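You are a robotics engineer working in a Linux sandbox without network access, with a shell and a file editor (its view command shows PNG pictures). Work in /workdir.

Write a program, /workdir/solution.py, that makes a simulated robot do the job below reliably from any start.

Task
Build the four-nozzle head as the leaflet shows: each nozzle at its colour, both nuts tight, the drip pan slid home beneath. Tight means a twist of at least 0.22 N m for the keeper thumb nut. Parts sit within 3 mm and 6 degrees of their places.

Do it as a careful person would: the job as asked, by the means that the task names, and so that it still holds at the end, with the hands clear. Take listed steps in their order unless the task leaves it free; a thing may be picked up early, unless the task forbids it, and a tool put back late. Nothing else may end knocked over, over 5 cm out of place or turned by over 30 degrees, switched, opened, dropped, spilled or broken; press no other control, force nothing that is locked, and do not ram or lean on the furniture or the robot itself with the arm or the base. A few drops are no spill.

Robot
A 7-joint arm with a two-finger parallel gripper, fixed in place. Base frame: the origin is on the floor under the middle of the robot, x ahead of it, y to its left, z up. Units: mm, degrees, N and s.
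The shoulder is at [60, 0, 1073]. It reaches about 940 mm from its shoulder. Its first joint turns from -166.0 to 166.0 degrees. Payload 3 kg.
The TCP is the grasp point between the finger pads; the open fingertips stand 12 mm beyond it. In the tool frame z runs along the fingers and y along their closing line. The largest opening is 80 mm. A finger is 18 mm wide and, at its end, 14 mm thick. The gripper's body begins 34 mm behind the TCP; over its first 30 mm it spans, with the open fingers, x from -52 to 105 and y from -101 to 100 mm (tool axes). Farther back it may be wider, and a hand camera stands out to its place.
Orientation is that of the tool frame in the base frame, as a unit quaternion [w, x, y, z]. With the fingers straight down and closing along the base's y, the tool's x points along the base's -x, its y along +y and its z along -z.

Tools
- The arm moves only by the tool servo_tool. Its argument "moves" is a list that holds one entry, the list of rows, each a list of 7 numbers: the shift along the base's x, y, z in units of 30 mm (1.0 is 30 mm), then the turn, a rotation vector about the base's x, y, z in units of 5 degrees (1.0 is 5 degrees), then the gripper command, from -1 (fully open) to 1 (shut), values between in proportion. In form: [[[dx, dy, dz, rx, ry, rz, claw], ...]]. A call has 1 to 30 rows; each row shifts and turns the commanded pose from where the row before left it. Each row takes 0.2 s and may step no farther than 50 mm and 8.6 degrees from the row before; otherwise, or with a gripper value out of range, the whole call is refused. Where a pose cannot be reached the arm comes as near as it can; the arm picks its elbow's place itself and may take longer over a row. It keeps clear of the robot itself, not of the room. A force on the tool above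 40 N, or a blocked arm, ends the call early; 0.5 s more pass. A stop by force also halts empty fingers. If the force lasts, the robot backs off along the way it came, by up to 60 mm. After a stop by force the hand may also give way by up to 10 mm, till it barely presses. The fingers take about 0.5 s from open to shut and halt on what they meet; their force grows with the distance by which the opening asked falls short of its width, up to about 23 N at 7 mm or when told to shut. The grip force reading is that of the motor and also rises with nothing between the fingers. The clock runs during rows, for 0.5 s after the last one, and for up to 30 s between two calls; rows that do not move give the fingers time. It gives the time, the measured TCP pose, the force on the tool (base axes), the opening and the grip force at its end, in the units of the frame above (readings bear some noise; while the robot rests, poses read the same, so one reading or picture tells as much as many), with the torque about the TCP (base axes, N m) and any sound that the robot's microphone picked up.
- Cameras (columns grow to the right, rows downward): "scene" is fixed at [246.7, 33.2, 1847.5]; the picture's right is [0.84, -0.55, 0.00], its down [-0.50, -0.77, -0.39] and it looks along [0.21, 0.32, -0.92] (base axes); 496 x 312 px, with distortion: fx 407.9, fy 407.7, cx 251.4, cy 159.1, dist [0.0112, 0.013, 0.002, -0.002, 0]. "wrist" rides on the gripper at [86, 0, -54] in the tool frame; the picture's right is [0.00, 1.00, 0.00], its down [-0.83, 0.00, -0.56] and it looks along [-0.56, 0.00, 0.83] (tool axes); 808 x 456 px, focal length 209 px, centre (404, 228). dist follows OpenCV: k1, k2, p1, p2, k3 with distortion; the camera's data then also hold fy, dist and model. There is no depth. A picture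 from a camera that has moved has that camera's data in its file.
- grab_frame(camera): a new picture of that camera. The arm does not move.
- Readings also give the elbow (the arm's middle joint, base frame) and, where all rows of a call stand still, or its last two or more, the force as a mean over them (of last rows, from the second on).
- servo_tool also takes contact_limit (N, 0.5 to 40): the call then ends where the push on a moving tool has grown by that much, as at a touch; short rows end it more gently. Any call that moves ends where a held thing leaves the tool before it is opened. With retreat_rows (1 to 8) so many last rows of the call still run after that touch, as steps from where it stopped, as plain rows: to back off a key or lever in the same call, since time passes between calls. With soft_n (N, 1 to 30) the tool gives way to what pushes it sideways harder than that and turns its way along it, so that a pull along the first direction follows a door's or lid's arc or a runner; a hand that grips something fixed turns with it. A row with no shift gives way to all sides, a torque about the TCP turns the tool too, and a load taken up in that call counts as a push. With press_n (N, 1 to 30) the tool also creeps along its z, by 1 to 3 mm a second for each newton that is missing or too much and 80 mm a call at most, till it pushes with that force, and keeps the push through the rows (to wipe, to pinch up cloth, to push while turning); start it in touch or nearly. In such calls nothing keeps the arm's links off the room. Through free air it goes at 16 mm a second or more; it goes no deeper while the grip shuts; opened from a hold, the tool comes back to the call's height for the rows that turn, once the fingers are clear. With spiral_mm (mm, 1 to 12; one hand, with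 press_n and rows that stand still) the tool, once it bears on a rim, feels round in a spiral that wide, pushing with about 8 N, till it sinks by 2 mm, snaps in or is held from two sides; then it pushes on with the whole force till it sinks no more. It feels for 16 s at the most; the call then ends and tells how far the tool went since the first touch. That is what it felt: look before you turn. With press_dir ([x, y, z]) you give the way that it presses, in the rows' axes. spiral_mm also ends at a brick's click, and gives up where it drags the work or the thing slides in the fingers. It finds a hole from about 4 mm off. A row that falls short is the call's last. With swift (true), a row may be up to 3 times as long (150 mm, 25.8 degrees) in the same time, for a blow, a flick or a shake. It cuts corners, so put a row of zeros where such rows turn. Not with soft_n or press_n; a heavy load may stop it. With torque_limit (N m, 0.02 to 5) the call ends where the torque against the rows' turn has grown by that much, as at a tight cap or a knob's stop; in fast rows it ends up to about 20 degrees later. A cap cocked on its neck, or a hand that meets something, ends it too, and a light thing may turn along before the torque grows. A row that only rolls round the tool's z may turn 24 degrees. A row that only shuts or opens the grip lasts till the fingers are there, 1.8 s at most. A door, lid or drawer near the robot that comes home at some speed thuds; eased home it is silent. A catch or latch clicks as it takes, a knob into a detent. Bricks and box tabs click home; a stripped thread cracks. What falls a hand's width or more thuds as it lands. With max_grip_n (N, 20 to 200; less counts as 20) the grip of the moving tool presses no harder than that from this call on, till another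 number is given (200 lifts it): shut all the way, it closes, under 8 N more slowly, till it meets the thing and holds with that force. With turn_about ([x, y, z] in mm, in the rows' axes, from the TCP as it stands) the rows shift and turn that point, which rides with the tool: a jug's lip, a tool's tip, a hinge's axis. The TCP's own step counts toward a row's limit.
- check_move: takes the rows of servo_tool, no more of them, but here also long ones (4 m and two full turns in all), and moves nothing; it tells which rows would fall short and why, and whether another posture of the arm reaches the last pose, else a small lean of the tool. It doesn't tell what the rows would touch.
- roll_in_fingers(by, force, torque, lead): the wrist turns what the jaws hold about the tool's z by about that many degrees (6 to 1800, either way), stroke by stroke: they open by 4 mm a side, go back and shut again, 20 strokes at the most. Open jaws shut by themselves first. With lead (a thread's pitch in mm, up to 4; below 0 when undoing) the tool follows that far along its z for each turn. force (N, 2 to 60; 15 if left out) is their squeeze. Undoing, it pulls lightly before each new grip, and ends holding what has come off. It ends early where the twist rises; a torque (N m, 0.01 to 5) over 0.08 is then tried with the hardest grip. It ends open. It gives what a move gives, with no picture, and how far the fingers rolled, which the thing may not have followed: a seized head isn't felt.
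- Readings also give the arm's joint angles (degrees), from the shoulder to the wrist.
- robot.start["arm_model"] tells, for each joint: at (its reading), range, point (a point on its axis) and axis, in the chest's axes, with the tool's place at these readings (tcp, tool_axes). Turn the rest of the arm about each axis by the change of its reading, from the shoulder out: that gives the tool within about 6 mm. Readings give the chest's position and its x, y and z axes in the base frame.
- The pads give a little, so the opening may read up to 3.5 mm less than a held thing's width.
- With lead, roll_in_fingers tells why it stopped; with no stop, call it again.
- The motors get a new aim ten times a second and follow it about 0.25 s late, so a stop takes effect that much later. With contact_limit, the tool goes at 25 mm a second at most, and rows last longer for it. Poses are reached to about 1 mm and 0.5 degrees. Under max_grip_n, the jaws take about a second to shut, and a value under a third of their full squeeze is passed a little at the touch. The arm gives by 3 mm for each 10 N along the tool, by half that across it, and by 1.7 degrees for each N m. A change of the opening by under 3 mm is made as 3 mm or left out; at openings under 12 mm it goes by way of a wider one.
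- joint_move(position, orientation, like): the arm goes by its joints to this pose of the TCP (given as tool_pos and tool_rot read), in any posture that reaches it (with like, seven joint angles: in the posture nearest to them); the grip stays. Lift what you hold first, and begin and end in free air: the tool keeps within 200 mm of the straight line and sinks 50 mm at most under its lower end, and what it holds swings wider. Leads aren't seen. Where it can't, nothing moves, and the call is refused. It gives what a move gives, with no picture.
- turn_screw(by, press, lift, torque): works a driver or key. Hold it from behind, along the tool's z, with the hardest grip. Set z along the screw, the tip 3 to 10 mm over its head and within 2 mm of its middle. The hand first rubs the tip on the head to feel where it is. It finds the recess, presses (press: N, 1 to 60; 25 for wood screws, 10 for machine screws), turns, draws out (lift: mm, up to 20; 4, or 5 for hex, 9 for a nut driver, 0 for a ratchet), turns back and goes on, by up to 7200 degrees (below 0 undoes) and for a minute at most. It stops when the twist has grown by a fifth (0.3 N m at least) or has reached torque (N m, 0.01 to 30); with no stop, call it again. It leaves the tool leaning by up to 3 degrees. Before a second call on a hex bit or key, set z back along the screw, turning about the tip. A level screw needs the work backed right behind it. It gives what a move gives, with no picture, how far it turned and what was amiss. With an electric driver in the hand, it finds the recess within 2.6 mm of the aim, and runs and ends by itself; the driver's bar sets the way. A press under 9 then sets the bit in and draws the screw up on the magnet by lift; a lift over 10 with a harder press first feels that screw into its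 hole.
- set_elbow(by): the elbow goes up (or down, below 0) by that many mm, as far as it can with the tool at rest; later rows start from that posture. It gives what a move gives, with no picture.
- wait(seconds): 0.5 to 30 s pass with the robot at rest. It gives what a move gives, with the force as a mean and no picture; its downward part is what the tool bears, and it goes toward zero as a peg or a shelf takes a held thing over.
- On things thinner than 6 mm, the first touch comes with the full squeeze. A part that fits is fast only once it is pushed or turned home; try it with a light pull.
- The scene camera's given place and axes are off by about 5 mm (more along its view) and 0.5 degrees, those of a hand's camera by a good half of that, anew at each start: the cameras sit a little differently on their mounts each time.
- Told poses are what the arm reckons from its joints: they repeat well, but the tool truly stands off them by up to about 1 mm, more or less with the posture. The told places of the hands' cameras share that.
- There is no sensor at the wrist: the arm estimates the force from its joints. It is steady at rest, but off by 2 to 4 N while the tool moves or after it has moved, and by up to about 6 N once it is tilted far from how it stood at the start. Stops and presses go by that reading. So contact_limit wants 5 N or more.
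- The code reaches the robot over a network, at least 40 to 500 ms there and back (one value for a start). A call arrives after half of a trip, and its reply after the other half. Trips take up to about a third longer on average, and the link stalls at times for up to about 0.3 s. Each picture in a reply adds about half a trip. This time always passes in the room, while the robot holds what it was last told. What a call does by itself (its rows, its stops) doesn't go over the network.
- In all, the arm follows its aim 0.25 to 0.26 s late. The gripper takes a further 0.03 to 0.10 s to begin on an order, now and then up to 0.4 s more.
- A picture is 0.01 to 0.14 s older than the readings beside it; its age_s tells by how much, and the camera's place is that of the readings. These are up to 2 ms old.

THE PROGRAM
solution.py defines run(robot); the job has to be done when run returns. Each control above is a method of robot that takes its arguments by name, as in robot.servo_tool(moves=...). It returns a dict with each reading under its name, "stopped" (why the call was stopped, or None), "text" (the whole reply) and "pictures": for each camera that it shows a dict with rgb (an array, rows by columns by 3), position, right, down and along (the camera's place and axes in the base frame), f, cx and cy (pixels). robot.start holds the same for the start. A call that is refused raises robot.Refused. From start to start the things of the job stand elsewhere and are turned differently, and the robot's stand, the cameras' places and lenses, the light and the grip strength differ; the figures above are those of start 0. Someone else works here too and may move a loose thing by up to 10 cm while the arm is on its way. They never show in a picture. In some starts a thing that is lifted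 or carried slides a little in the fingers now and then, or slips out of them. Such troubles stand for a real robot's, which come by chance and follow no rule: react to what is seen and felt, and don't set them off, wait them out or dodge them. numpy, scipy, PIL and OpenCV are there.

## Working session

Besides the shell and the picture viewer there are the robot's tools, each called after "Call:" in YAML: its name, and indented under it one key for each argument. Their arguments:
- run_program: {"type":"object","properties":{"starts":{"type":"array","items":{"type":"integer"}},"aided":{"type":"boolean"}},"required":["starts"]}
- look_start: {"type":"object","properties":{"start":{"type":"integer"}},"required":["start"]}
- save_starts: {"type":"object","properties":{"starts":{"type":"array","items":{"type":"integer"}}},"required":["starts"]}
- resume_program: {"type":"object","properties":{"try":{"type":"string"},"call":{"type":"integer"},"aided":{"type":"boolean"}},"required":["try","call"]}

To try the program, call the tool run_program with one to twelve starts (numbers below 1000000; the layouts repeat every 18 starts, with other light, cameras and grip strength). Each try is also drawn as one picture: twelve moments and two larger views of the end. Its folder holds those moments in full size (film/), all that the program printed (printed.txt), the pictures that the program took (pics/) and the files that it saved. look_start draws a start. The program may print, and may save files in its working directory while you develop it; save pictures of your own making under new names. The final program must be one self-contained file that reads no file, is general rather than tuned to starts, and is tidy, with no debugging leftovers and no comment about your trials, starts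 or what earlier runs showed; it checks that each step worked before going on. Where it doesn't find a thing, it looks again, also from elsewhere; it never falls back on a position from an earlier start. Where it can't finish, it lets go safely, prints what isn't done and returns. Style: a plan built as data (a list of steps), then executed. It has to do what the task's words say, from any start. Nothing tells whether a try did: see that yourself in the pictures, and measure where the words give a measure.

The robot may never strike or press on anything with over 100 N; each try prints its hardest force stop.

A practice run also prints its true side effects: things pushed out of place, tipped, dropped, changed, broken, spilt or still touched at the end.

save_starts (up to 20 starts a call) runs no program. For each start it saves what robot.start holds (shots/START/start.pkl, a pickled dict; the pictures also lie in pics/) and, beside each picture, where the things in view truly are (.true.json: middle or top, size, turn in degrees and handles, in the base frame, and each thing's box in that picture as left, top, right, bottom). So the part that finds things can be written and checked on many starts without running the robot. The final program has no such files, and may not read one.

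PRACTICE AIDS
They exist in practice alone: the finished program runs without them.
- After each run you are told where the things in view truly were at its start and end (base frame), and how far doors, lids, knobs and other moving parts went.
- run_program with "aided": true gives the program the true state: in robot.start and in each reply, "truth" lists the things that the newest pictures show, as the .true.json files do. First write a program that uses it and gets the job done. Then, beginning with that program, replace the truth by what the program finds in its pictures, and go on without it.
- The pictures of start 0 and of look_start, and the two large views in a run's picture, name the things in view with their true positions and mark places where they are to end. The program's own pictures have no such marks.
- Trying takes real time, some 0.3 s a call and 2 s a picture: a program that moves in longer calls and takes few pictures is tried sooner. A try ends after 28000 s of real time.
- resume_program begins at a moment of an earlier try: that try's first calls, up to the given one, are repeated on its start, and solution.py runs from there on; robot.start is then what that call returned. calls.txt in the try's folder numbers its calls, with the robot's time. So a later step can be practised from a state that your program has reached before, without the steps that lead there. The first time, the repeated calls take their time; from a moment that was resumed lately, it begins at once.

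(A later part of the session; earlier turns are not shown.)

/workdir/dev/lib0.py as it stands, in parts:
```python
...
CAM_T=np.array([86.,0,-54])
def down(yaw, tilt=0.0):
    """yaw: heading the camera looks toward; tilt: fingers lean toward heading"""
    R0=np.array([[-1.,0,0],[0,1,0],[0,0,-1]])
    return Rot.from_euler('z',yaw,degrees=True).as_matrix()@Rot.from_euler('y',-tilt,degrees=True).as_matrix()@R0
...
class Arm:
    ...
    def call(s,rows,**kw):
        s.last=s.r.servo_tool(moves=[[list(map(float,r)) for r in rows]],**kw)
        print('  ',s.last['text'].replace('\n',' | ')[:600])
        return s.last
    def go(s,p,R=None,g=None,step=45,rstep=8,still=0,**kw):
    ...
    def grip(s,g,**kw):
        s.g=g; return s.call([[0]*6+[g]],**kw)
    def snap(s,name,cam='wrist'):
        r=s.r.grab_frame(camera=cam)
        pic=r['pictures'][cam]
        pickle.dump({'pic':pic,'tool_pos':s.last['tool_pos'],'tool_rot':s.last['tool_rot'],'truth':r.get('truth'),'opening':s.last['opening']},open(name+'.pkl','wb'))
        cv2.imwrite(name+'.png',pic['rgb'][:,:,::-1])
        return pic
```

Call:
run_program:
  starts: [0]
  aided: true

```text
start 0: the program ran to its end; ended at 27 s after 33 calls; force stops 0; side effects: none; picture: runs/003_start0/film.png
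truly, at the start (base frame, mm): drip pan middle [602.0, 200.0, 751.0], turned 40.0 degrees; guide bush middle [658.0, 88.0, 752.0], turned -140.0 degrees; yellow trial nozzle middle [305.0, 759.0, 812.0], turned -65.0 degrees; guide bush middle [366.0, 363.0, 752.0], turned 90.0 degrees; red trial nozzle middle [263.0, 850.0, 812.0], turned -65.0 degrees; guide bush middle [429.0, 262.0, 752.0], turned -101.0 degrees; green trial nozzle middle [326.0, 714.0, 812.0], turned -65.0 degrees; guide bush middle [575.0, 457.0, 752.0], turned -26.0 degrees; blue trial nozzle middle [284.0, 805.0, 812.0], turned -65.0 degrees; keeper bar middle [169.0, 498.0, 745.0], turned -60.0 degrees; orange spacer middle [747.0, 300.0, 748.0], turned -65.0 degrees; orange spacer middle [810.0, 128.0, 748.0], turned -105.0 degrees; keeper thumb nut middle [798.0, 268.0, 752.0], turned -14.0 degrees; keeper thumb nut middle [849.0, 163.0, 752.0], turned -136.0 degrees
truly, at the end (base frame, mm): drip pan middle [602.0, 200.0, 751.0], turned 40.0 degrees; guide bush middle [658.0, 88.0, 752.0], turned -140.0 degrees; yellow trial nozzle middle [305.0, 759.0, 812.0], turned -65.0 degrees; guide bush middle [366.0, 363.0, 752.0], turned 90.0 degrees; red trial nozzle middle [263.0, 850.0, 812.0], turned -65.0 degrees; guide bush middle [429.0, 262.0, 752.0], turned -101.0 degrees; green trial nozzle middle [326.0, 714.0, 812.0], turned -65.0 degrees; guide bush middle [575.0, 457.0, 752.0], turned -26.0 degrees; blue trial nozzle middle [284.0, 805.0, 812.0], turned -65.0 degrees; keeper bar middle [169.0, 498.0, 745.0], turned -60.0 degrees; orange spacer middle [747.0, 300.0, 748.0], turned -65.0 degrees; orange spacer middle [810.0, 128.0, 748.0], turned -105.0 degrees; keeper thumb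 nut middle [798.0, 268.0, 752.0], turned -14.0 degrees; keeper thumb nut middle [849.0, 163.0, 752.0], turned -136.0 degrees
| joint angles: [63.8, -2.0, -16.4, 116.4, -0.4, 65.1, 2.6] | elbow: [111.1, 51.0, 1391.9] | joints allow a turn about the tool's z of: [110.0, -210.0] | chest position: [-0.1, 0.0, 1073.1] | chest axes: [[1.0, 0.0, 0.0001], [0.0, 1.0, -0.0001], [-0.0001, 0.0001, 1.0]]
   t: 20.8 | tool_pos: [409.0, 407.0, 990.6] | tool_rot: [-0.163, -0.376, 0.91, -0.066] | force: [0.0, 0.8, 0.2] | wrist_torque: [-0.13, 0.08, -0.08] | opening: 80.2 | grip_force: 0.1 | joint angles: [66.4, 15.3, -18.9, 108.9, 5.9, 77.0, 0.0] | elbow: [148.0, 135.1, 1357.1] | joints allow a turn about the tool's z of: [120.0, -210.0] | chest position: [-0.1, -0.1, 1073.1] | chest axes: [[1.0, 0.0, 0.0001], [0.0, 1.0, 0.0001], [-0.0001, -0.0001, 1.0]]
   t: 22.1 | tool_pos: [407.8, 407.4, 938.7] | tool_rot: [-0.002, -0.381, 0.925, -0.001] | force: [0.6, -0.4, 0.9] | wrist_torque: [-0.17, 0.1, 0.15] | opening: 80.2 | grip_force: 0.1 | joint angles: [67.6, 8.9, -18.2, 129.0, 4.1, 42.8, 1.7] | elbow: [131.9, 107.0, 1372.9] | joints allow a turn about the tool's z of: [120.0, -210.0] | chest position: [-0.0, 0.0, 1073.1] | chest axes: [[1.0, 0.0, 0.0], [0.0, 1.0, 0.0], [0.0, 0.0, 1.0]]
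   t: 23.6 | tool_pos: [331.0, 328.6, 891.4] | tool_rot: [0.165, -0.38, 0.908, 0.067] | force: [-0.3, 0.0, 1.1] | wrist_torque: [0.06, 0.11, 0.0] | opening: 80.2 | grip_force: 0.1 | joint angles: [59.7, -1.8, -16.5, 161.4, -36.6, -0.2, 34.2] | elbow: [115.2, 47.9, 1391.0] | joints allow a turn about the tool's z of: [90.0, -240.0] | chest position: [-0.0, 0.0, 1073.1] | chest axes: [[1.0, 0.0, 0.0], [0.0, 1.0, 0.0], [0.0, 0.0, 1.0]]
   t: 24.9 | tool_pos: [266.3, 391.4, 869.6] | tool_rot: [0.198, -0.372, 0.903, 0.082] | force: [-0.3, 1.6, 1.7] | wrist_torque: [-0.32, -0.09, -0.02] | opening: 80.2 | grip_force: 0.0 | joint angles: [64.9, 6.3, -12.8, 149.3, -91.3, 1.8, 98.7] | elbow: [125.2, 96.0, 1378.0] | joints allow a turn about the tool's z of: [20.0, -310.0] | chest position: [0.1, 0.0, 1073.1] | chest axes: [[1.0, 0.0, -0.0001], [0.0, 1.0, 0.0], [0.0001, 0.0, 1.0]]
   t: 26.7 | tool_pos: [395.9, 265.4, 870.3] | tool_rot: [0.2, -0.374, 0.902, 0.086] | force: [0.3, 0.4, 0.6] | wrist_torque: [-0.15, 0.08, -0.04] | opening: 80.2 | grip_force: 0.1 | joint angles: [8.6, 10.7, 17.9, 140.5, -137.1, -7.8, 119.0] | elbow: [190.2, 45.1, 1369.1] | joints allow a turn about the tool's z of: [50.0, -360.0] | chest position: [-0.0, -0.2, 1073.1] | chest axes: [[1.0, -0.0001, 0.0], [0.0001, 1.0, 0.0002], [0.0, -0.0002, 1.0]]
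```

```bash
cd /workdir/runs/003_start0; ls . pics | head -100; head -c 2500 printed.txt; head -5 calls.txt
```

```text
.:
calls.txt
film
film.png
frame0.pkl
frame0.png
frame1.pkl
frame1.png
frame2.pkl
frame2.png
frame3.pkl
frame3.png
frame4.pkl
frame4.png
leaf0.pkl
leaf0.png
leaf1.pkl
leaf1.png
leaf2.pkl
leaf2.png
leaf3.pkl
leaf3.png
leaf4.pkl
leaf4.png
leaf5.pkl
leaf5.png
leaf6.pkl
leaf6.png
leaf7.pkl
leaf7.png
leaf8.pkl
leaf8.png
leaf9.pkl
leaf9.png
over.pkl
over.png
pics
printed.txt
solution.py

pics:
000_scene.json
000_scene.png
000_wrist.json
000_wrist.png
002_wrist.json
002_wrist.png
004_wrist.json
004_wrist.png
007_wrist.json
007_wrist.png
009_wrist.json
009_wrist.png
011_wrist.json
011_wrist.png
013_wrist.json
013_wrist.png
016_wrist.json
016_wrist.png
018_wrist.json
018_wrist.png
020_wrist.json
020_wrist.png
022_wrist.json
022_wrist.png
025_wrist.json
025_wrist.png
028_wrist.json
028_wrist.png
031_wrist.json
031_wrist.png
033_wrist.json
033_wrist.png
035_wrist.json
035_wrist.png
037_wrist.json
037_wrist.png
dict_keys(['stopped', 'text', 't', 'tool_pos', 'tool_rot', 'force', 'wrist_torque', 'opening', 'grip_force', 'joint angles', 'elbow', 'chest position', 'chest axes', 'truth', 'pictures', 'arm_model'])
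   t: 2.1 | tool_pos: [399.9, 349.9, 1099.3] | tool_rot: [-0.001, -0.501, 0.866, 0.002] | force: [-1.9, 1.5, -0.2] | wrist_torque: [-0.39, -0.17, -0.02] | opening: 80.2 | grip_force: 0.0 | joint angles: [76.1, -13.1, -28.6, 127.1, -6.7, 64.6, -9.1] | elbow: [98.1, -10.8, 1397.0] | joints allow a turn about the tool's z of: [130.0, -240.0] | chest position: [-0.0, 0.0, 1073.1] | chest axes: [[1.0, 0.0, 0.0], [0.0, 1.0, 0.0], [0.0, 0.0, 1.0]]
dict_keys(['stopped', 'text', 't', 'tool_pos', 'tool_rot', 'force', 'wrist_torque', 'opening', 'grip_force', 'joint angles', 'elbow', "joints allow a turn about the tool's z of", 'chest position', 'chest axes', 'truth', 'pictures']) dict_keys([])
   t: 4.4 | tool_pos: [703.9, 452.3, 1006.4] | tool_rot: [0.294, -0.469, 0.815, 0.171] | force: [-1.4, 2.4, 1.3] | wrist_torque: [-0.24, -0.06, -0.25] | opening: 80.2 | grip_force: 0.1 | joint angles: [50.5, 35.2, -19.4, 90.2, 58.1, 29.5, -67.1] | elbow: [238.1, 172.0, 1286.1] | joints allow a turn about the tool's z of: [190.0, -210.0] | chest position: [-0.2, 0.0, 1073.1] | chest axes: [[1.0, -0.0001, 0.0002], [0.0001, 1.0, 0.0], [-0.0002, 0.0, 1.0]]
   t: 6.0 | tool_pos: [659.3, 617.5, 1043.5] | tool_rot: [0.297, -0.47, 0.814, 0.168] | force: [-1.3, 1.7, 1.4] | wrist_torque: [-0.25, 0.0, -0.11] | opening: 80.2 | grip_force: 0.0 | joint angles: [61.8, 47.8, -24.9, 68.1, 46.3, 33.4, -40.9] | elbow: [225.0, 234.0, 1230.0] | joints allow a turn about the tool's z of: [160.0, -210.0] | chest position: [-0.0, 0.1, 1073.1] | chest axes: [[1.0, 0.0002, 0.0], [-0.0002, 1.0, 0.0], [0.0, 0.0, 1.0]]
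   t: 7.3 | tool_pos: [764.1, 556.3, 1045.4] | tool_rot: [0.299, -0.468, 0.813, 0.173] | force: [-1.1, 2.2, 1.7] | wrist_torque: [-0.42, -0.07, -0.05] | opening: 80.2 | grip_force: 0.0 | joint angles: [46.2, 59.8, -21.5, 44.9, 45.8, 44.4, -42.7] | elbow: [297.9, 204.1, 1166.1] | joints allow a turn about the tool's z of: [160.0, -170.0] | chest position: [0.1, -0.1, 1073.1] | chest axes: [[1.0, -0.0003, 0.0], [0.0003, 1.0, 0.0], [0.0, 0.0, 1.0]]
   t: 8.4 | tool_pos: [785.9, 543.8, 1045.6] | tool_rot: [0.299, -0.469, 0.813, 0.172] | force: [-1.5, 1.3, 1.5] | wrist_torque: [-0.25, -0.08, -0.12] | opening: 80.2 | grip_force: 0.1 | joint angles: [39.8, 70.8, -21.4, 24.3, 43.3, 52.2, -37.4] | elbow1 2.1 s servo_tool
2 2.2 s grab_frame
3 4.4 s servo_tool
4 4.5 s grab_frame
5 6.0 s servo_tool
```

View /workdir/runs/003_start0/film.png

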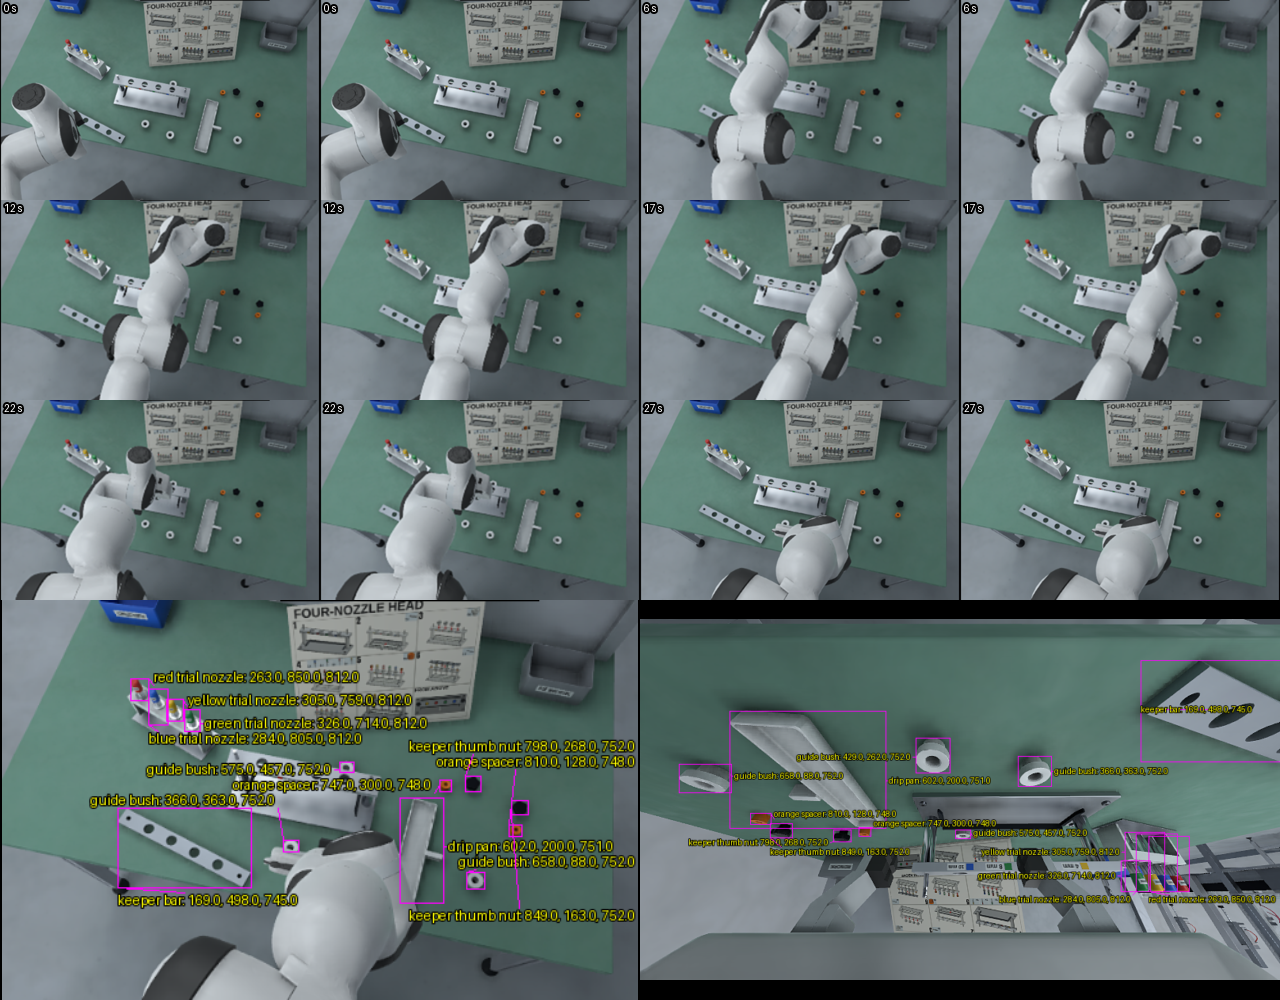

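```bash
cd /workdir; cat > tmp/show.py <<'E'
import sys, cv2, numpy as np
# show.py out scale cols [crop x0,y0,x1,y1 in rotated picture] files...
out,sc,cols,crop=sys.argv[1],float(sys.argv[2]),int(sys.argv[3]),sys.argv[4]
ims=[]
for f in sys.argv[5:]:
    im=cv2.imread(f)
    if im.shape[1]==808: im=im[::-1,::-1]
    if crop!='-':
        x0,y0,x1,y1=map(int,crop.split(',')); im=im[y0:y1,x0:x1]
    im=cv2.resize(im,None,fx=sc,fy=sc,interpolation=cv2.INTER_CUBIC)
    cv2.putText(im,f.split('/')[-1][:-4],(5,15),0,0.5,(0,255,255),1); ims.append(im)
while len(ims)%cols: ims.append(ims[0]*0)
cv2.imwrite(out,np.vstack([np.hstack(ims[i:i+cols]) for i in range(0,len(ims),cols)]))
E
R=runs/003_start0; python3 tmp/show.py tmp/a.png 2.2 1 - $R/leaf0.png;  python3 tmp/show.py tmp/b.png 2 2 200,130,610,456 $R/leaf{1,2,6,5}.png
```

```text
(no output)
```

View /workdir/tmp/a.png

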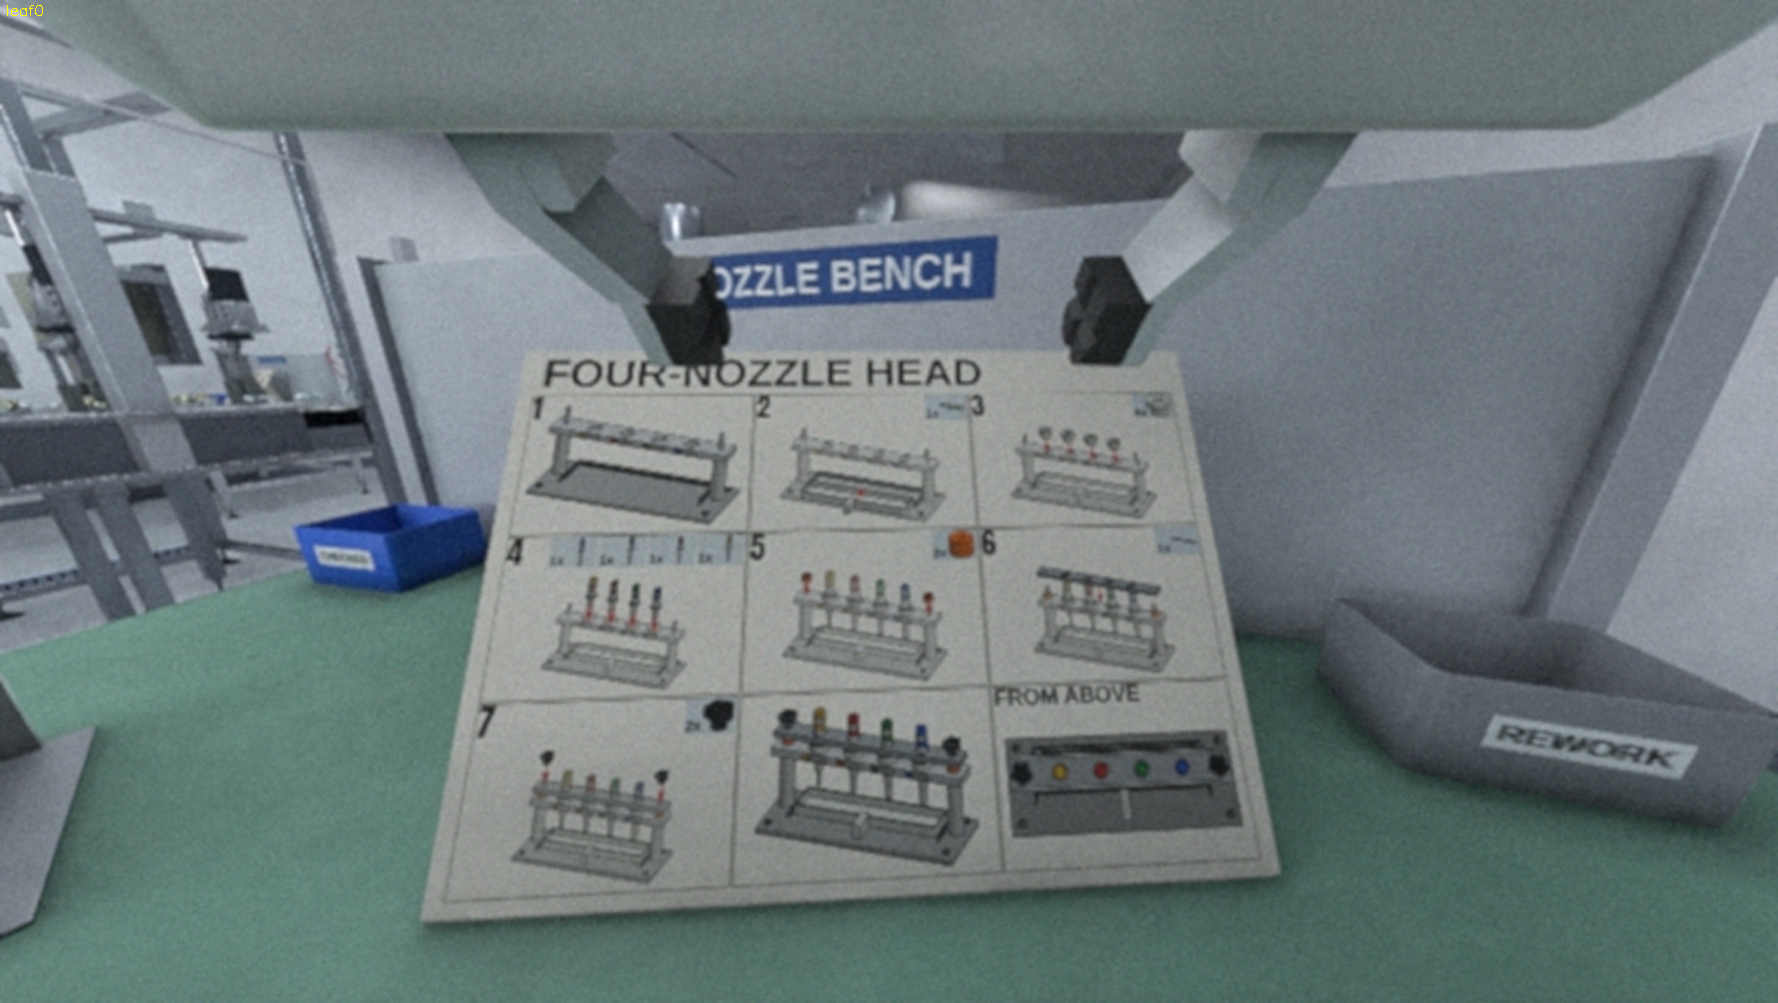

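View /workdir/tmp/b.png

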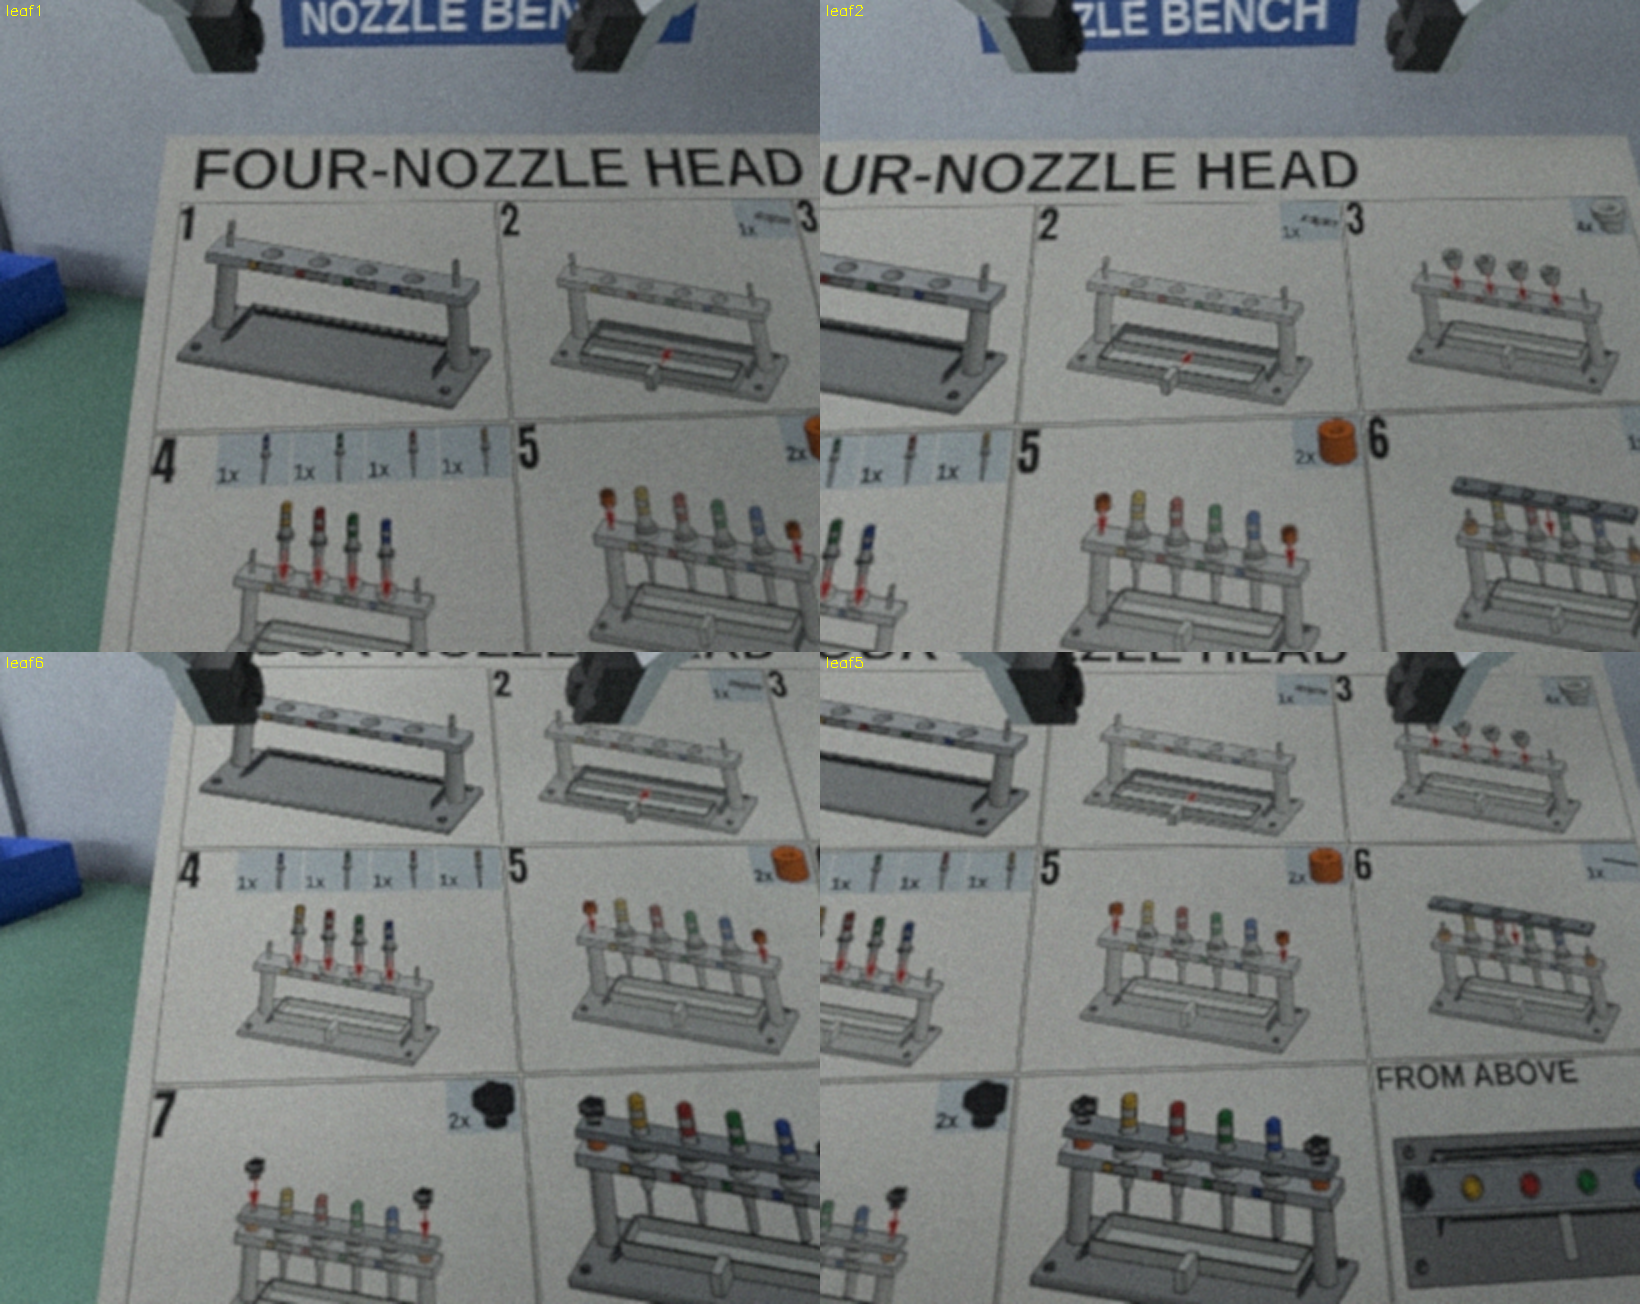

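```bash
cd /workdir; R=runs/003_start0; python3 tmp/show.py tmp/a.png 2 1 - $R/frame0.png $R/frame1.png;  python3 tmp/show.py tmp/b.png 2 1 - $R/frame{2,3}.png
```

```text
(no output)
```

View /workdir/tmp/a.png

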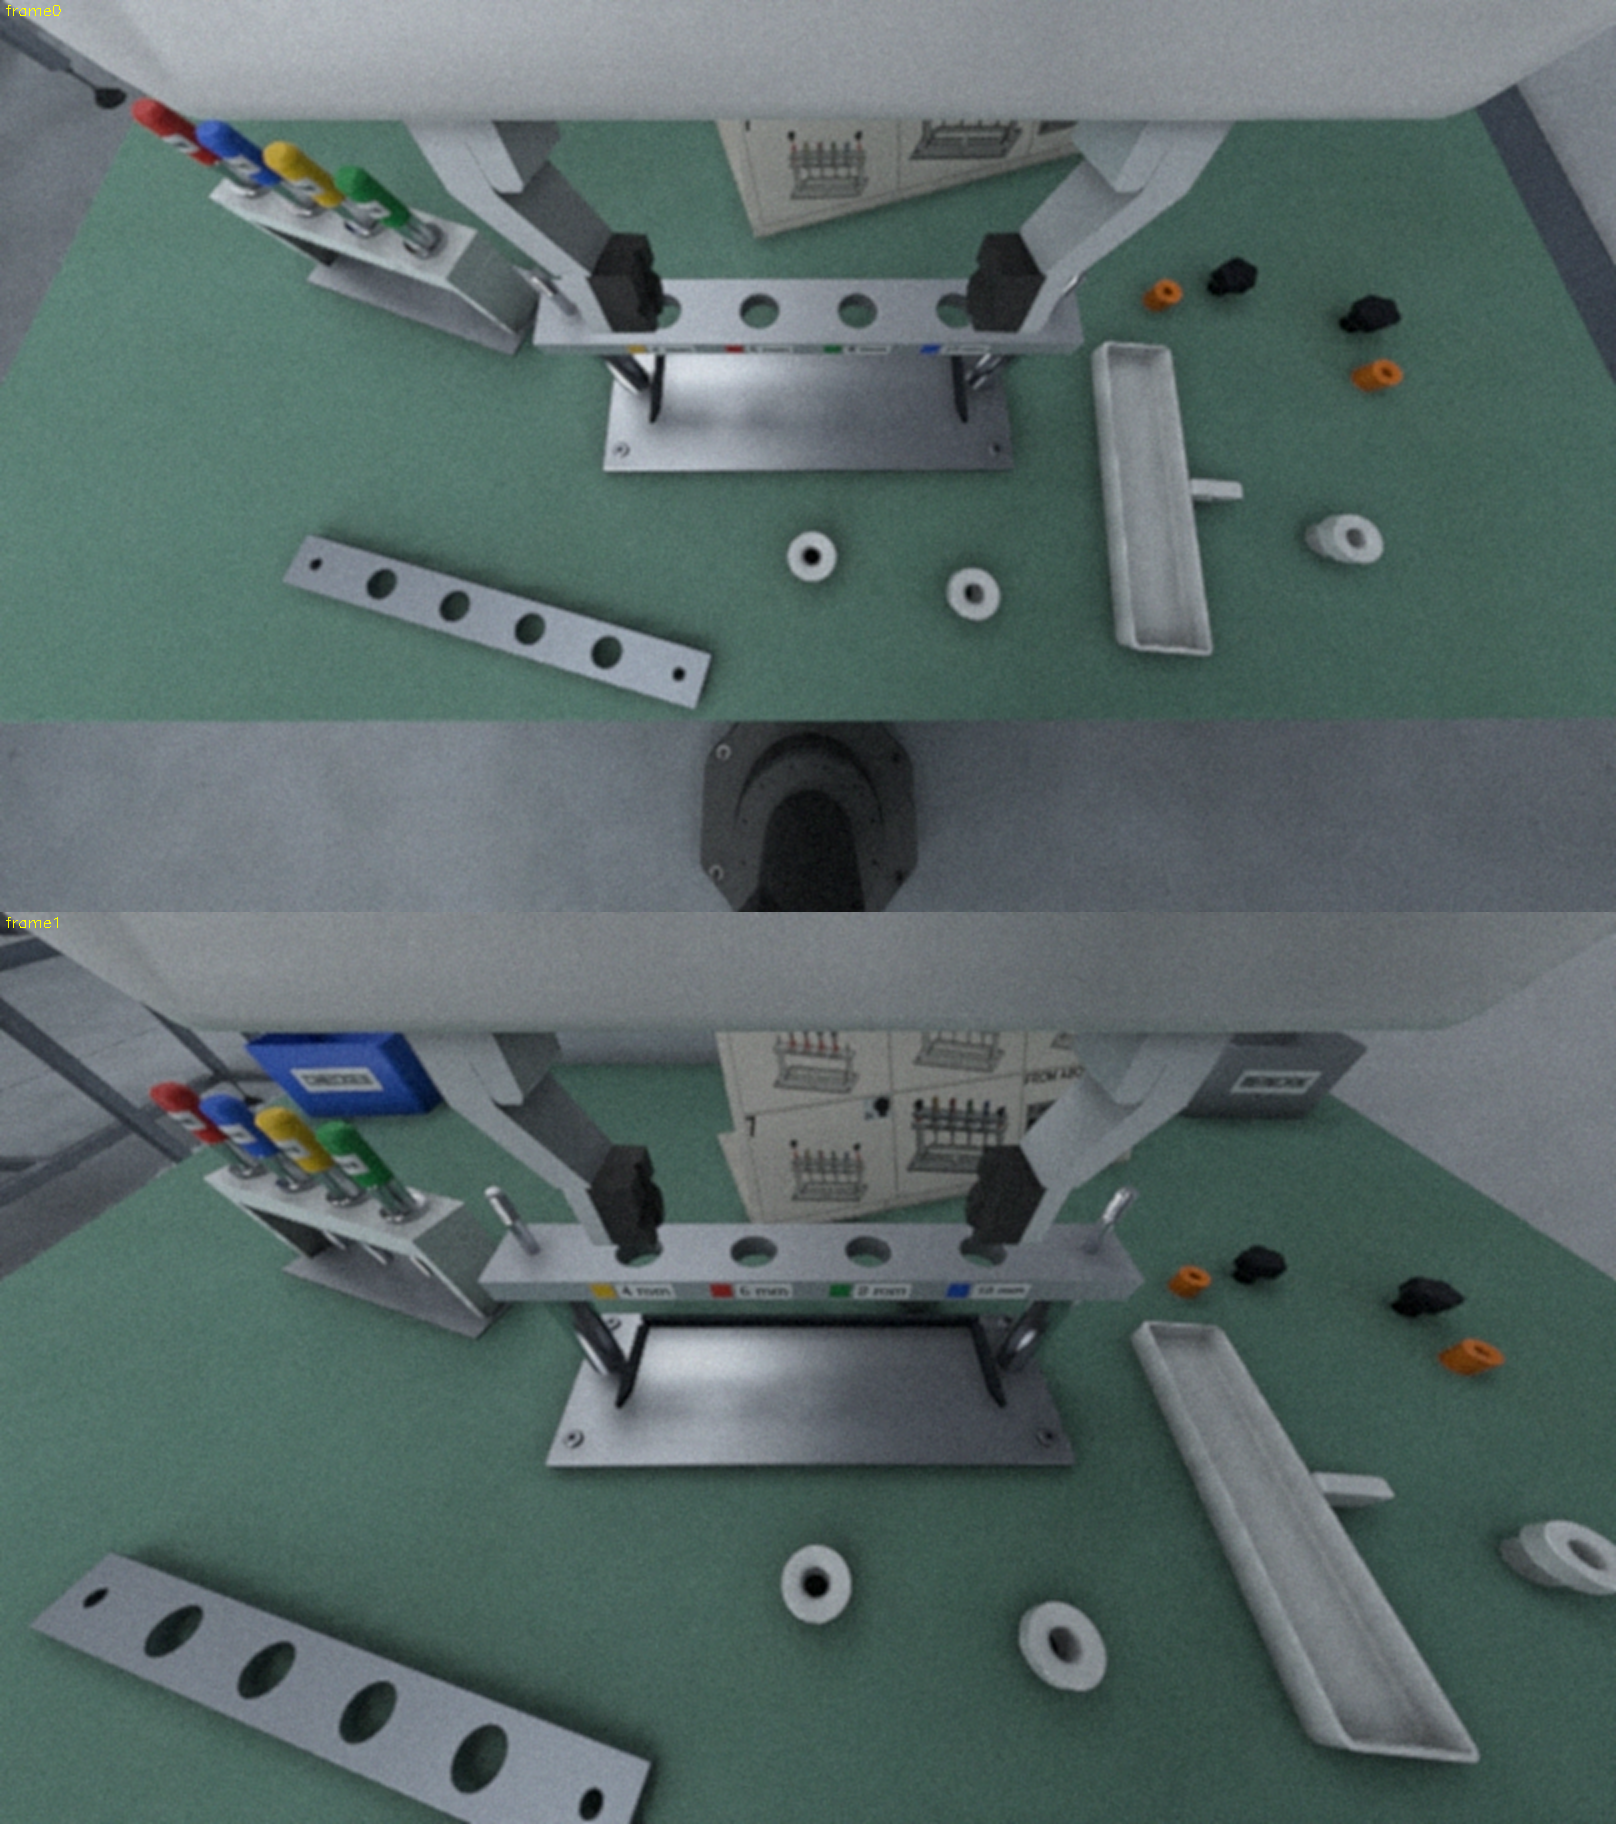

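View /workdir/tmp/b.png

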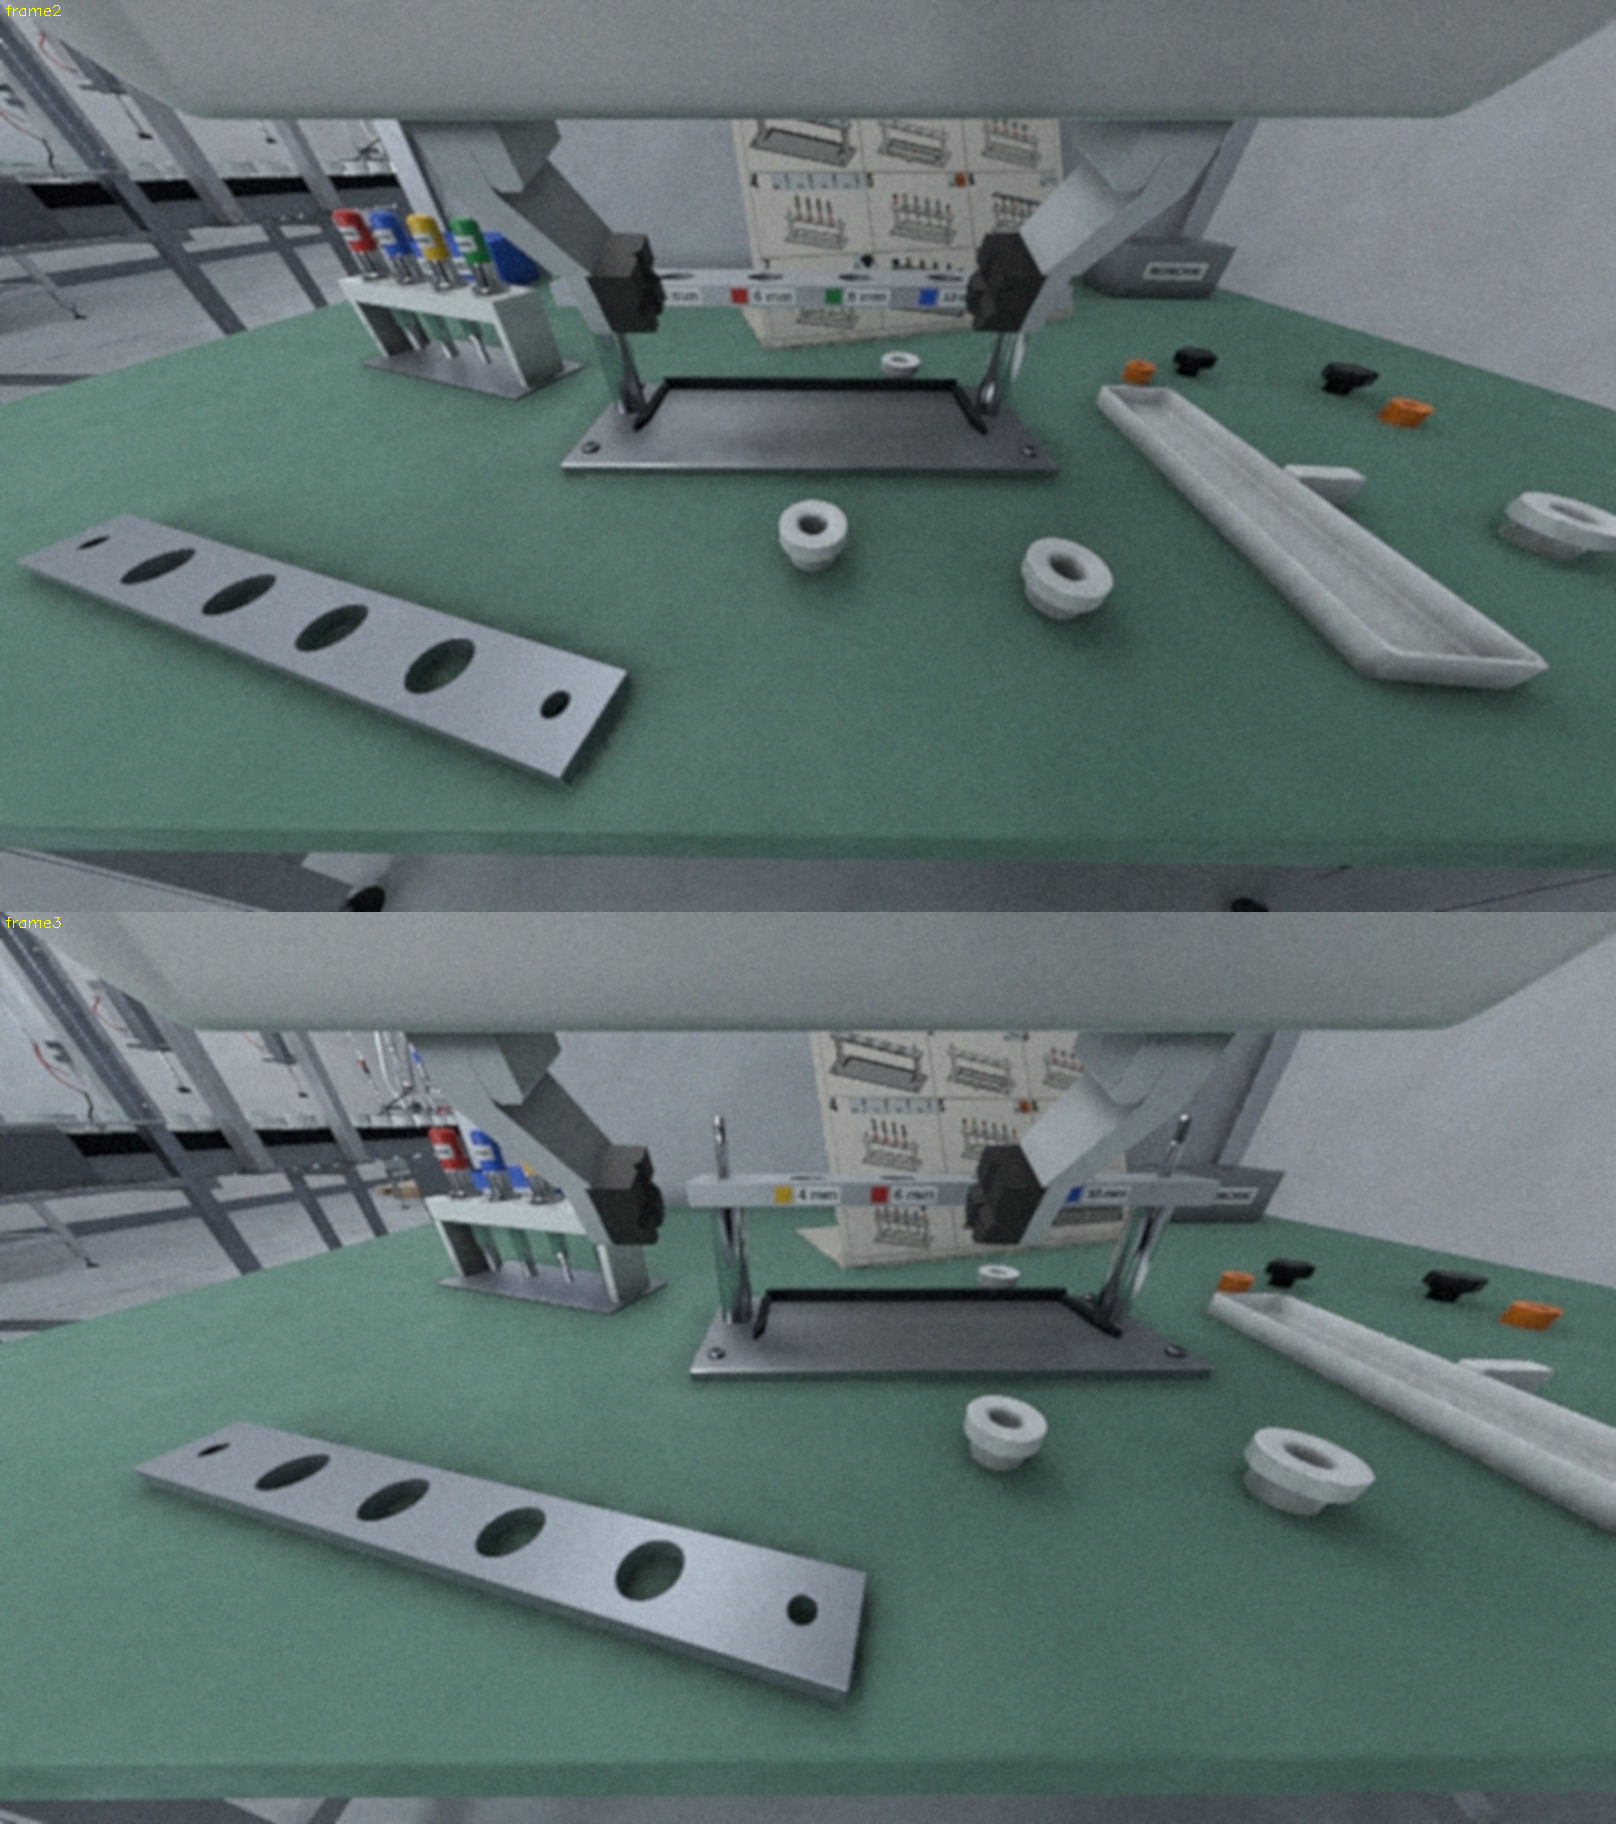

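```bash
cd /workdir; cat > dev/vt.py <<'E'
import pickle, numpy as np, cv2, json
from scipy.spatial.transform import Rotation as Rot
def load(f):
    d=pickle.load(open(f,'rb')); p=dict(d['pic']); p['tool_pos']=np.array(d['tool_pos']); q=d['tool_rot']; p['tool_R']=Rot.from_quat([q[1],q[2],q[3],q[0]]).as_matrix(); p['opening']=d.get('opening'); return p
def M(p): return np.array([p['right'],p['down'],p['along']])
def proj(p,X):
    c=(np.asarray(X,float)-p['position'])@M(p).T
    return np.stack([p['cx']+p['f']*c[...,0]/c[...,2],p['cy']+p['f']*c[...,1]/c[...,2]],-1)
def ray(p,u,v): return p['along']+p['right']*(u-p['cx'])/p['f']+p['down']*(v-p['cy'])/p['f']
def tri(obs):
    A=np.zeros((3,3));b=np.zeros(3)
    for p,u,v in obs:
        d=ray(p,u,v);d/=np.linalg.norm(d);P=np.eye(3)-np.outer(d,d);A+=P;b+=P@p['position']
    return np.linalg.solve(A,b)
def ortho(p,o,ex,ey,w,h,s):
    xs=np.arange(-w/2,w/2,1/s); ys=np.arange(h/2,-h/2,-1/s)
    X=np.asarray(o,float)+xs[None,:,None]*ex+ys[:,None,None]*ey
    uv=proj(p,X).astype(np.float32)
    return cv2.remap(p['rgb'],uv[...,0],uv[...,1],cv2.INTER_CUBIC)
E
python3 - <<'E'
import sys; sys.path.insert(0,'/workdir/dev')
from vt import *
P=[load(f'/workdir/runs/003_start0/frame{i}.pkl') for i in range(5)]
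def o(i,x,y):
    if i%2: y-=912
    return P[i],807.5-x/2+.25-.5+.25,455.5-y/2
for n,ob in dict(h2=[o(0,760,311),o(1,753,1251),o(2,765,277)],h3=[o(0,858,311),o(1,868,1251),o(2,855,277)],
 baseFL=[o(0,604,469),o(1,546,1465),o(2,562,465),o(3,691,1373)],baseFR=[o(0,1013,468),o(1,1074,1463),o(2,1057,466),o(3,1212,1370)],
 studL=[o(1,492,1192),o(3,718,1120)],studR=[o(1,1130,1193),o(3,1184,1118)],
 brFL=[o(0,534,343),o(1,480,1280),o(3,688,1181)],brFR=[o(0,1083,343),o(1,1143,1279)],
 railBL=[o(1,640,1317),o(2,665,380),o(3,766,1291)],railBR=[o(1,980,1317),o(2,957,380),o(3,1066,1291)],
 bush=[o(0,812,556),o(1,816,1584),o(2,813,525),o(3,1005,1419)]).items():
    print(n,tri(ob).round(1))
for p in P: print(p['tool_R'].T@(p['position']-p['tool_pos']), (M(p)@p['tool_R']).round(4).tolist())
E
```

```text
h2 [446.7 485.2 847.9]
h3 [488.1 443.2 848.3]
baseFL [300.  525.8 746.8]
baseFR [528.2 297.6 748.2]
studL [367.6 568.9 880.1]
studR [568.8 365.1 880.6]
brFL [338.8 563.7 848.4]
brFR [562.6 335.9 851.3]
railBL [404.3 576.8 757.2]
railBR [580.5 400.1 757.6]
bush [368.4 362.4 761.8]
[ 86.30476499   0.41334395 -53.53407034] [[-0.0006, 1.0, 0.0019], [-0.8278, 0.0005, -0.5609], [-0.5609, -0.0019, 0.8279]]
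[ 8.64373876e+01 -5.91402201e-03 -5.37151560e+01] [[0.0013, 1.0, -0.0007], [-0.8268, 0.0007, -0.5625], [-0.5625, 0.0014, 0.8268]]
[ 86.73446508  -0.40093426 -54.33067107] [[0.0018, 1.0, -0.0007], [-0.8281, 0.001, -0.5607], [-0.5606, 0.0017, 0.828]]
[ 8.61930296e+01 -7.78737268e-03 -5.43873294e+01] [[-0.0004, 1.0, -0.0018], [-0.8277, -0.0014, -0.5611], [-0.5611, 0.0013, 0.8277]]
[ 86.76473969  -0.08699619 -54.29670688] [[-0.0003, 1.0, -0.0008], [-0.8276, -0.0007, -0.5611], [-0.5612, 0.0005, 0.8278]]
```

```bash
cd /workdir; python3 - <<'E'
s=open('dev/lib0.py').read()
s=s.replace("""print('  ',s.last['text'].replace('\\n',' | ')[:600])""","""s.show()""")
s=s.replace("    def go(","""    def show(s,tag=''):
        r=s.last
        if not s.quiet or r['stopped']:
            extra=[l for l in r['text'].split('\\n') if l.split(':')[0] not in ('t','tool_pos','tool_rot','force','wrist_torque','opening','grip_force','joint angles','elbow','chest position','chest axes',"joints allow a turn about the tool's z of")]
            print(' ',tag,r['t'],r['tool_pos'],'F',r['force'],'T',r['wrist_torque'],'o',r['opening'],r['grip_force'],extra)
    quiet=False
    def go(""")
s=s.replace("pic=r['pictures'][cam]","pic=r['pictures'][cam]\n        if 'tool_pos' in r: s.last=r")
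open('dev/lib0.py','w').write(s)
E
cat > dev/e2.py <<'E'
def run(robot):
    a=Arm(robot); a.quiet=True
    z=np.array([0,0,1.])
    def look(name,target,yaw,tilt,d,dv=0):
        R=down(yaw,tilt); al=R@np.array([-.561,0,.828]); dn=R@np.array([-.828,0,-.561])
        p=np.array(target,float)-al*d-R@CAM_T+dn*dv
        a.go(p,R,still=2); a.snap(name); print(name,p.round(1),a.last['tool_pos'],a.last.get('joint angles'))
    f=np.array([467,465,850.]); b=np.array([.707,.707,0]); e=np.array([.707,-.707,0])
    a.go([400,400,1050],down(45))
    r=robot.grab_frame(camera='wrist'); print(r.keys())
    for k,g in enumerate([-1,-.5,0,.5,1,-1]):
        a.grip(g); a.call([[0]*6+[g]]*2); a.snap(f'fing{k}'); print(g,a.last['opening'],a.last['grip_force'])
    k=0
    for u,yaw,t,d in [(0,45,0,180),(0,45,-34,150),(-100,45,-34,140),(100,45,-34,140),(100,45,0,180),(-100,45,0,180),(0,135,0,190),(-80,135,-30,160),(0,90,0,190),(0,0,0,190),(0,-45,0,190),(80,-45,-30,160)]:
        look(f'fr{k}',f+e*u,yaw,t,d); k+=1
    a.go([400,400,1000],down(45))
    for u,yaw,t,d in [(0,45,15,200),(-100,45,15,200),(100,45,15,200)]:
        look(f'fr{k}',f+e*u-z*60,yaw,t,d,-20); k+=1
    a.go([400,400,1000],down(45))
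    for k,(yaw,t,d) in enumerate([(30,-34,170),(30,0,170),(-50,0,170),(110,0,170)]):
        look(f'keep{k}',[169,498,750],yaw,t,d)
    a.go([400,300,950],down(45))
    for k,(yaw,t,d) in enumerate([(30,-34,125),(30,0,130),(30,15,130),(-50,0,130),(100,0,130)]):
        look(f'bush{k}',[429,262,764],yaw,t,d)
    a.go([500,250,950],down(45))
    for k,(yaw,t,d) in enumerate([(40,-34,150),(40,0,170),(-50,0,160),(130,0,160),(130,-34,150)]):
        look(f'pan{k}',[602,200,762],yaw,t,d)
    a.go([700,250,950],down(20))
    for k,(yaw,t,d) in enumerate([(20,-34,125),(20,0,130),(20,15,130),(-60,0,130),(-60,15,130)]):
        look(f'nut{k}',[828,147,764],yaw,t,d)
    a.go([600,350,1000],down(25)); a.go([250,700,1000],down(25))
    for k,(yaw,t,d,h) in enumerate([(25,-34,140,876),(25,0,140,876),(25,20,170,840),(90,0,150,876),(115,-30,150,876)]):
        look(f'noz{k}',[295,782,h],yaw,t,d)
E
cat dev/lib0.py dev/e2.py > solution.py
```

```text
(no output)
```

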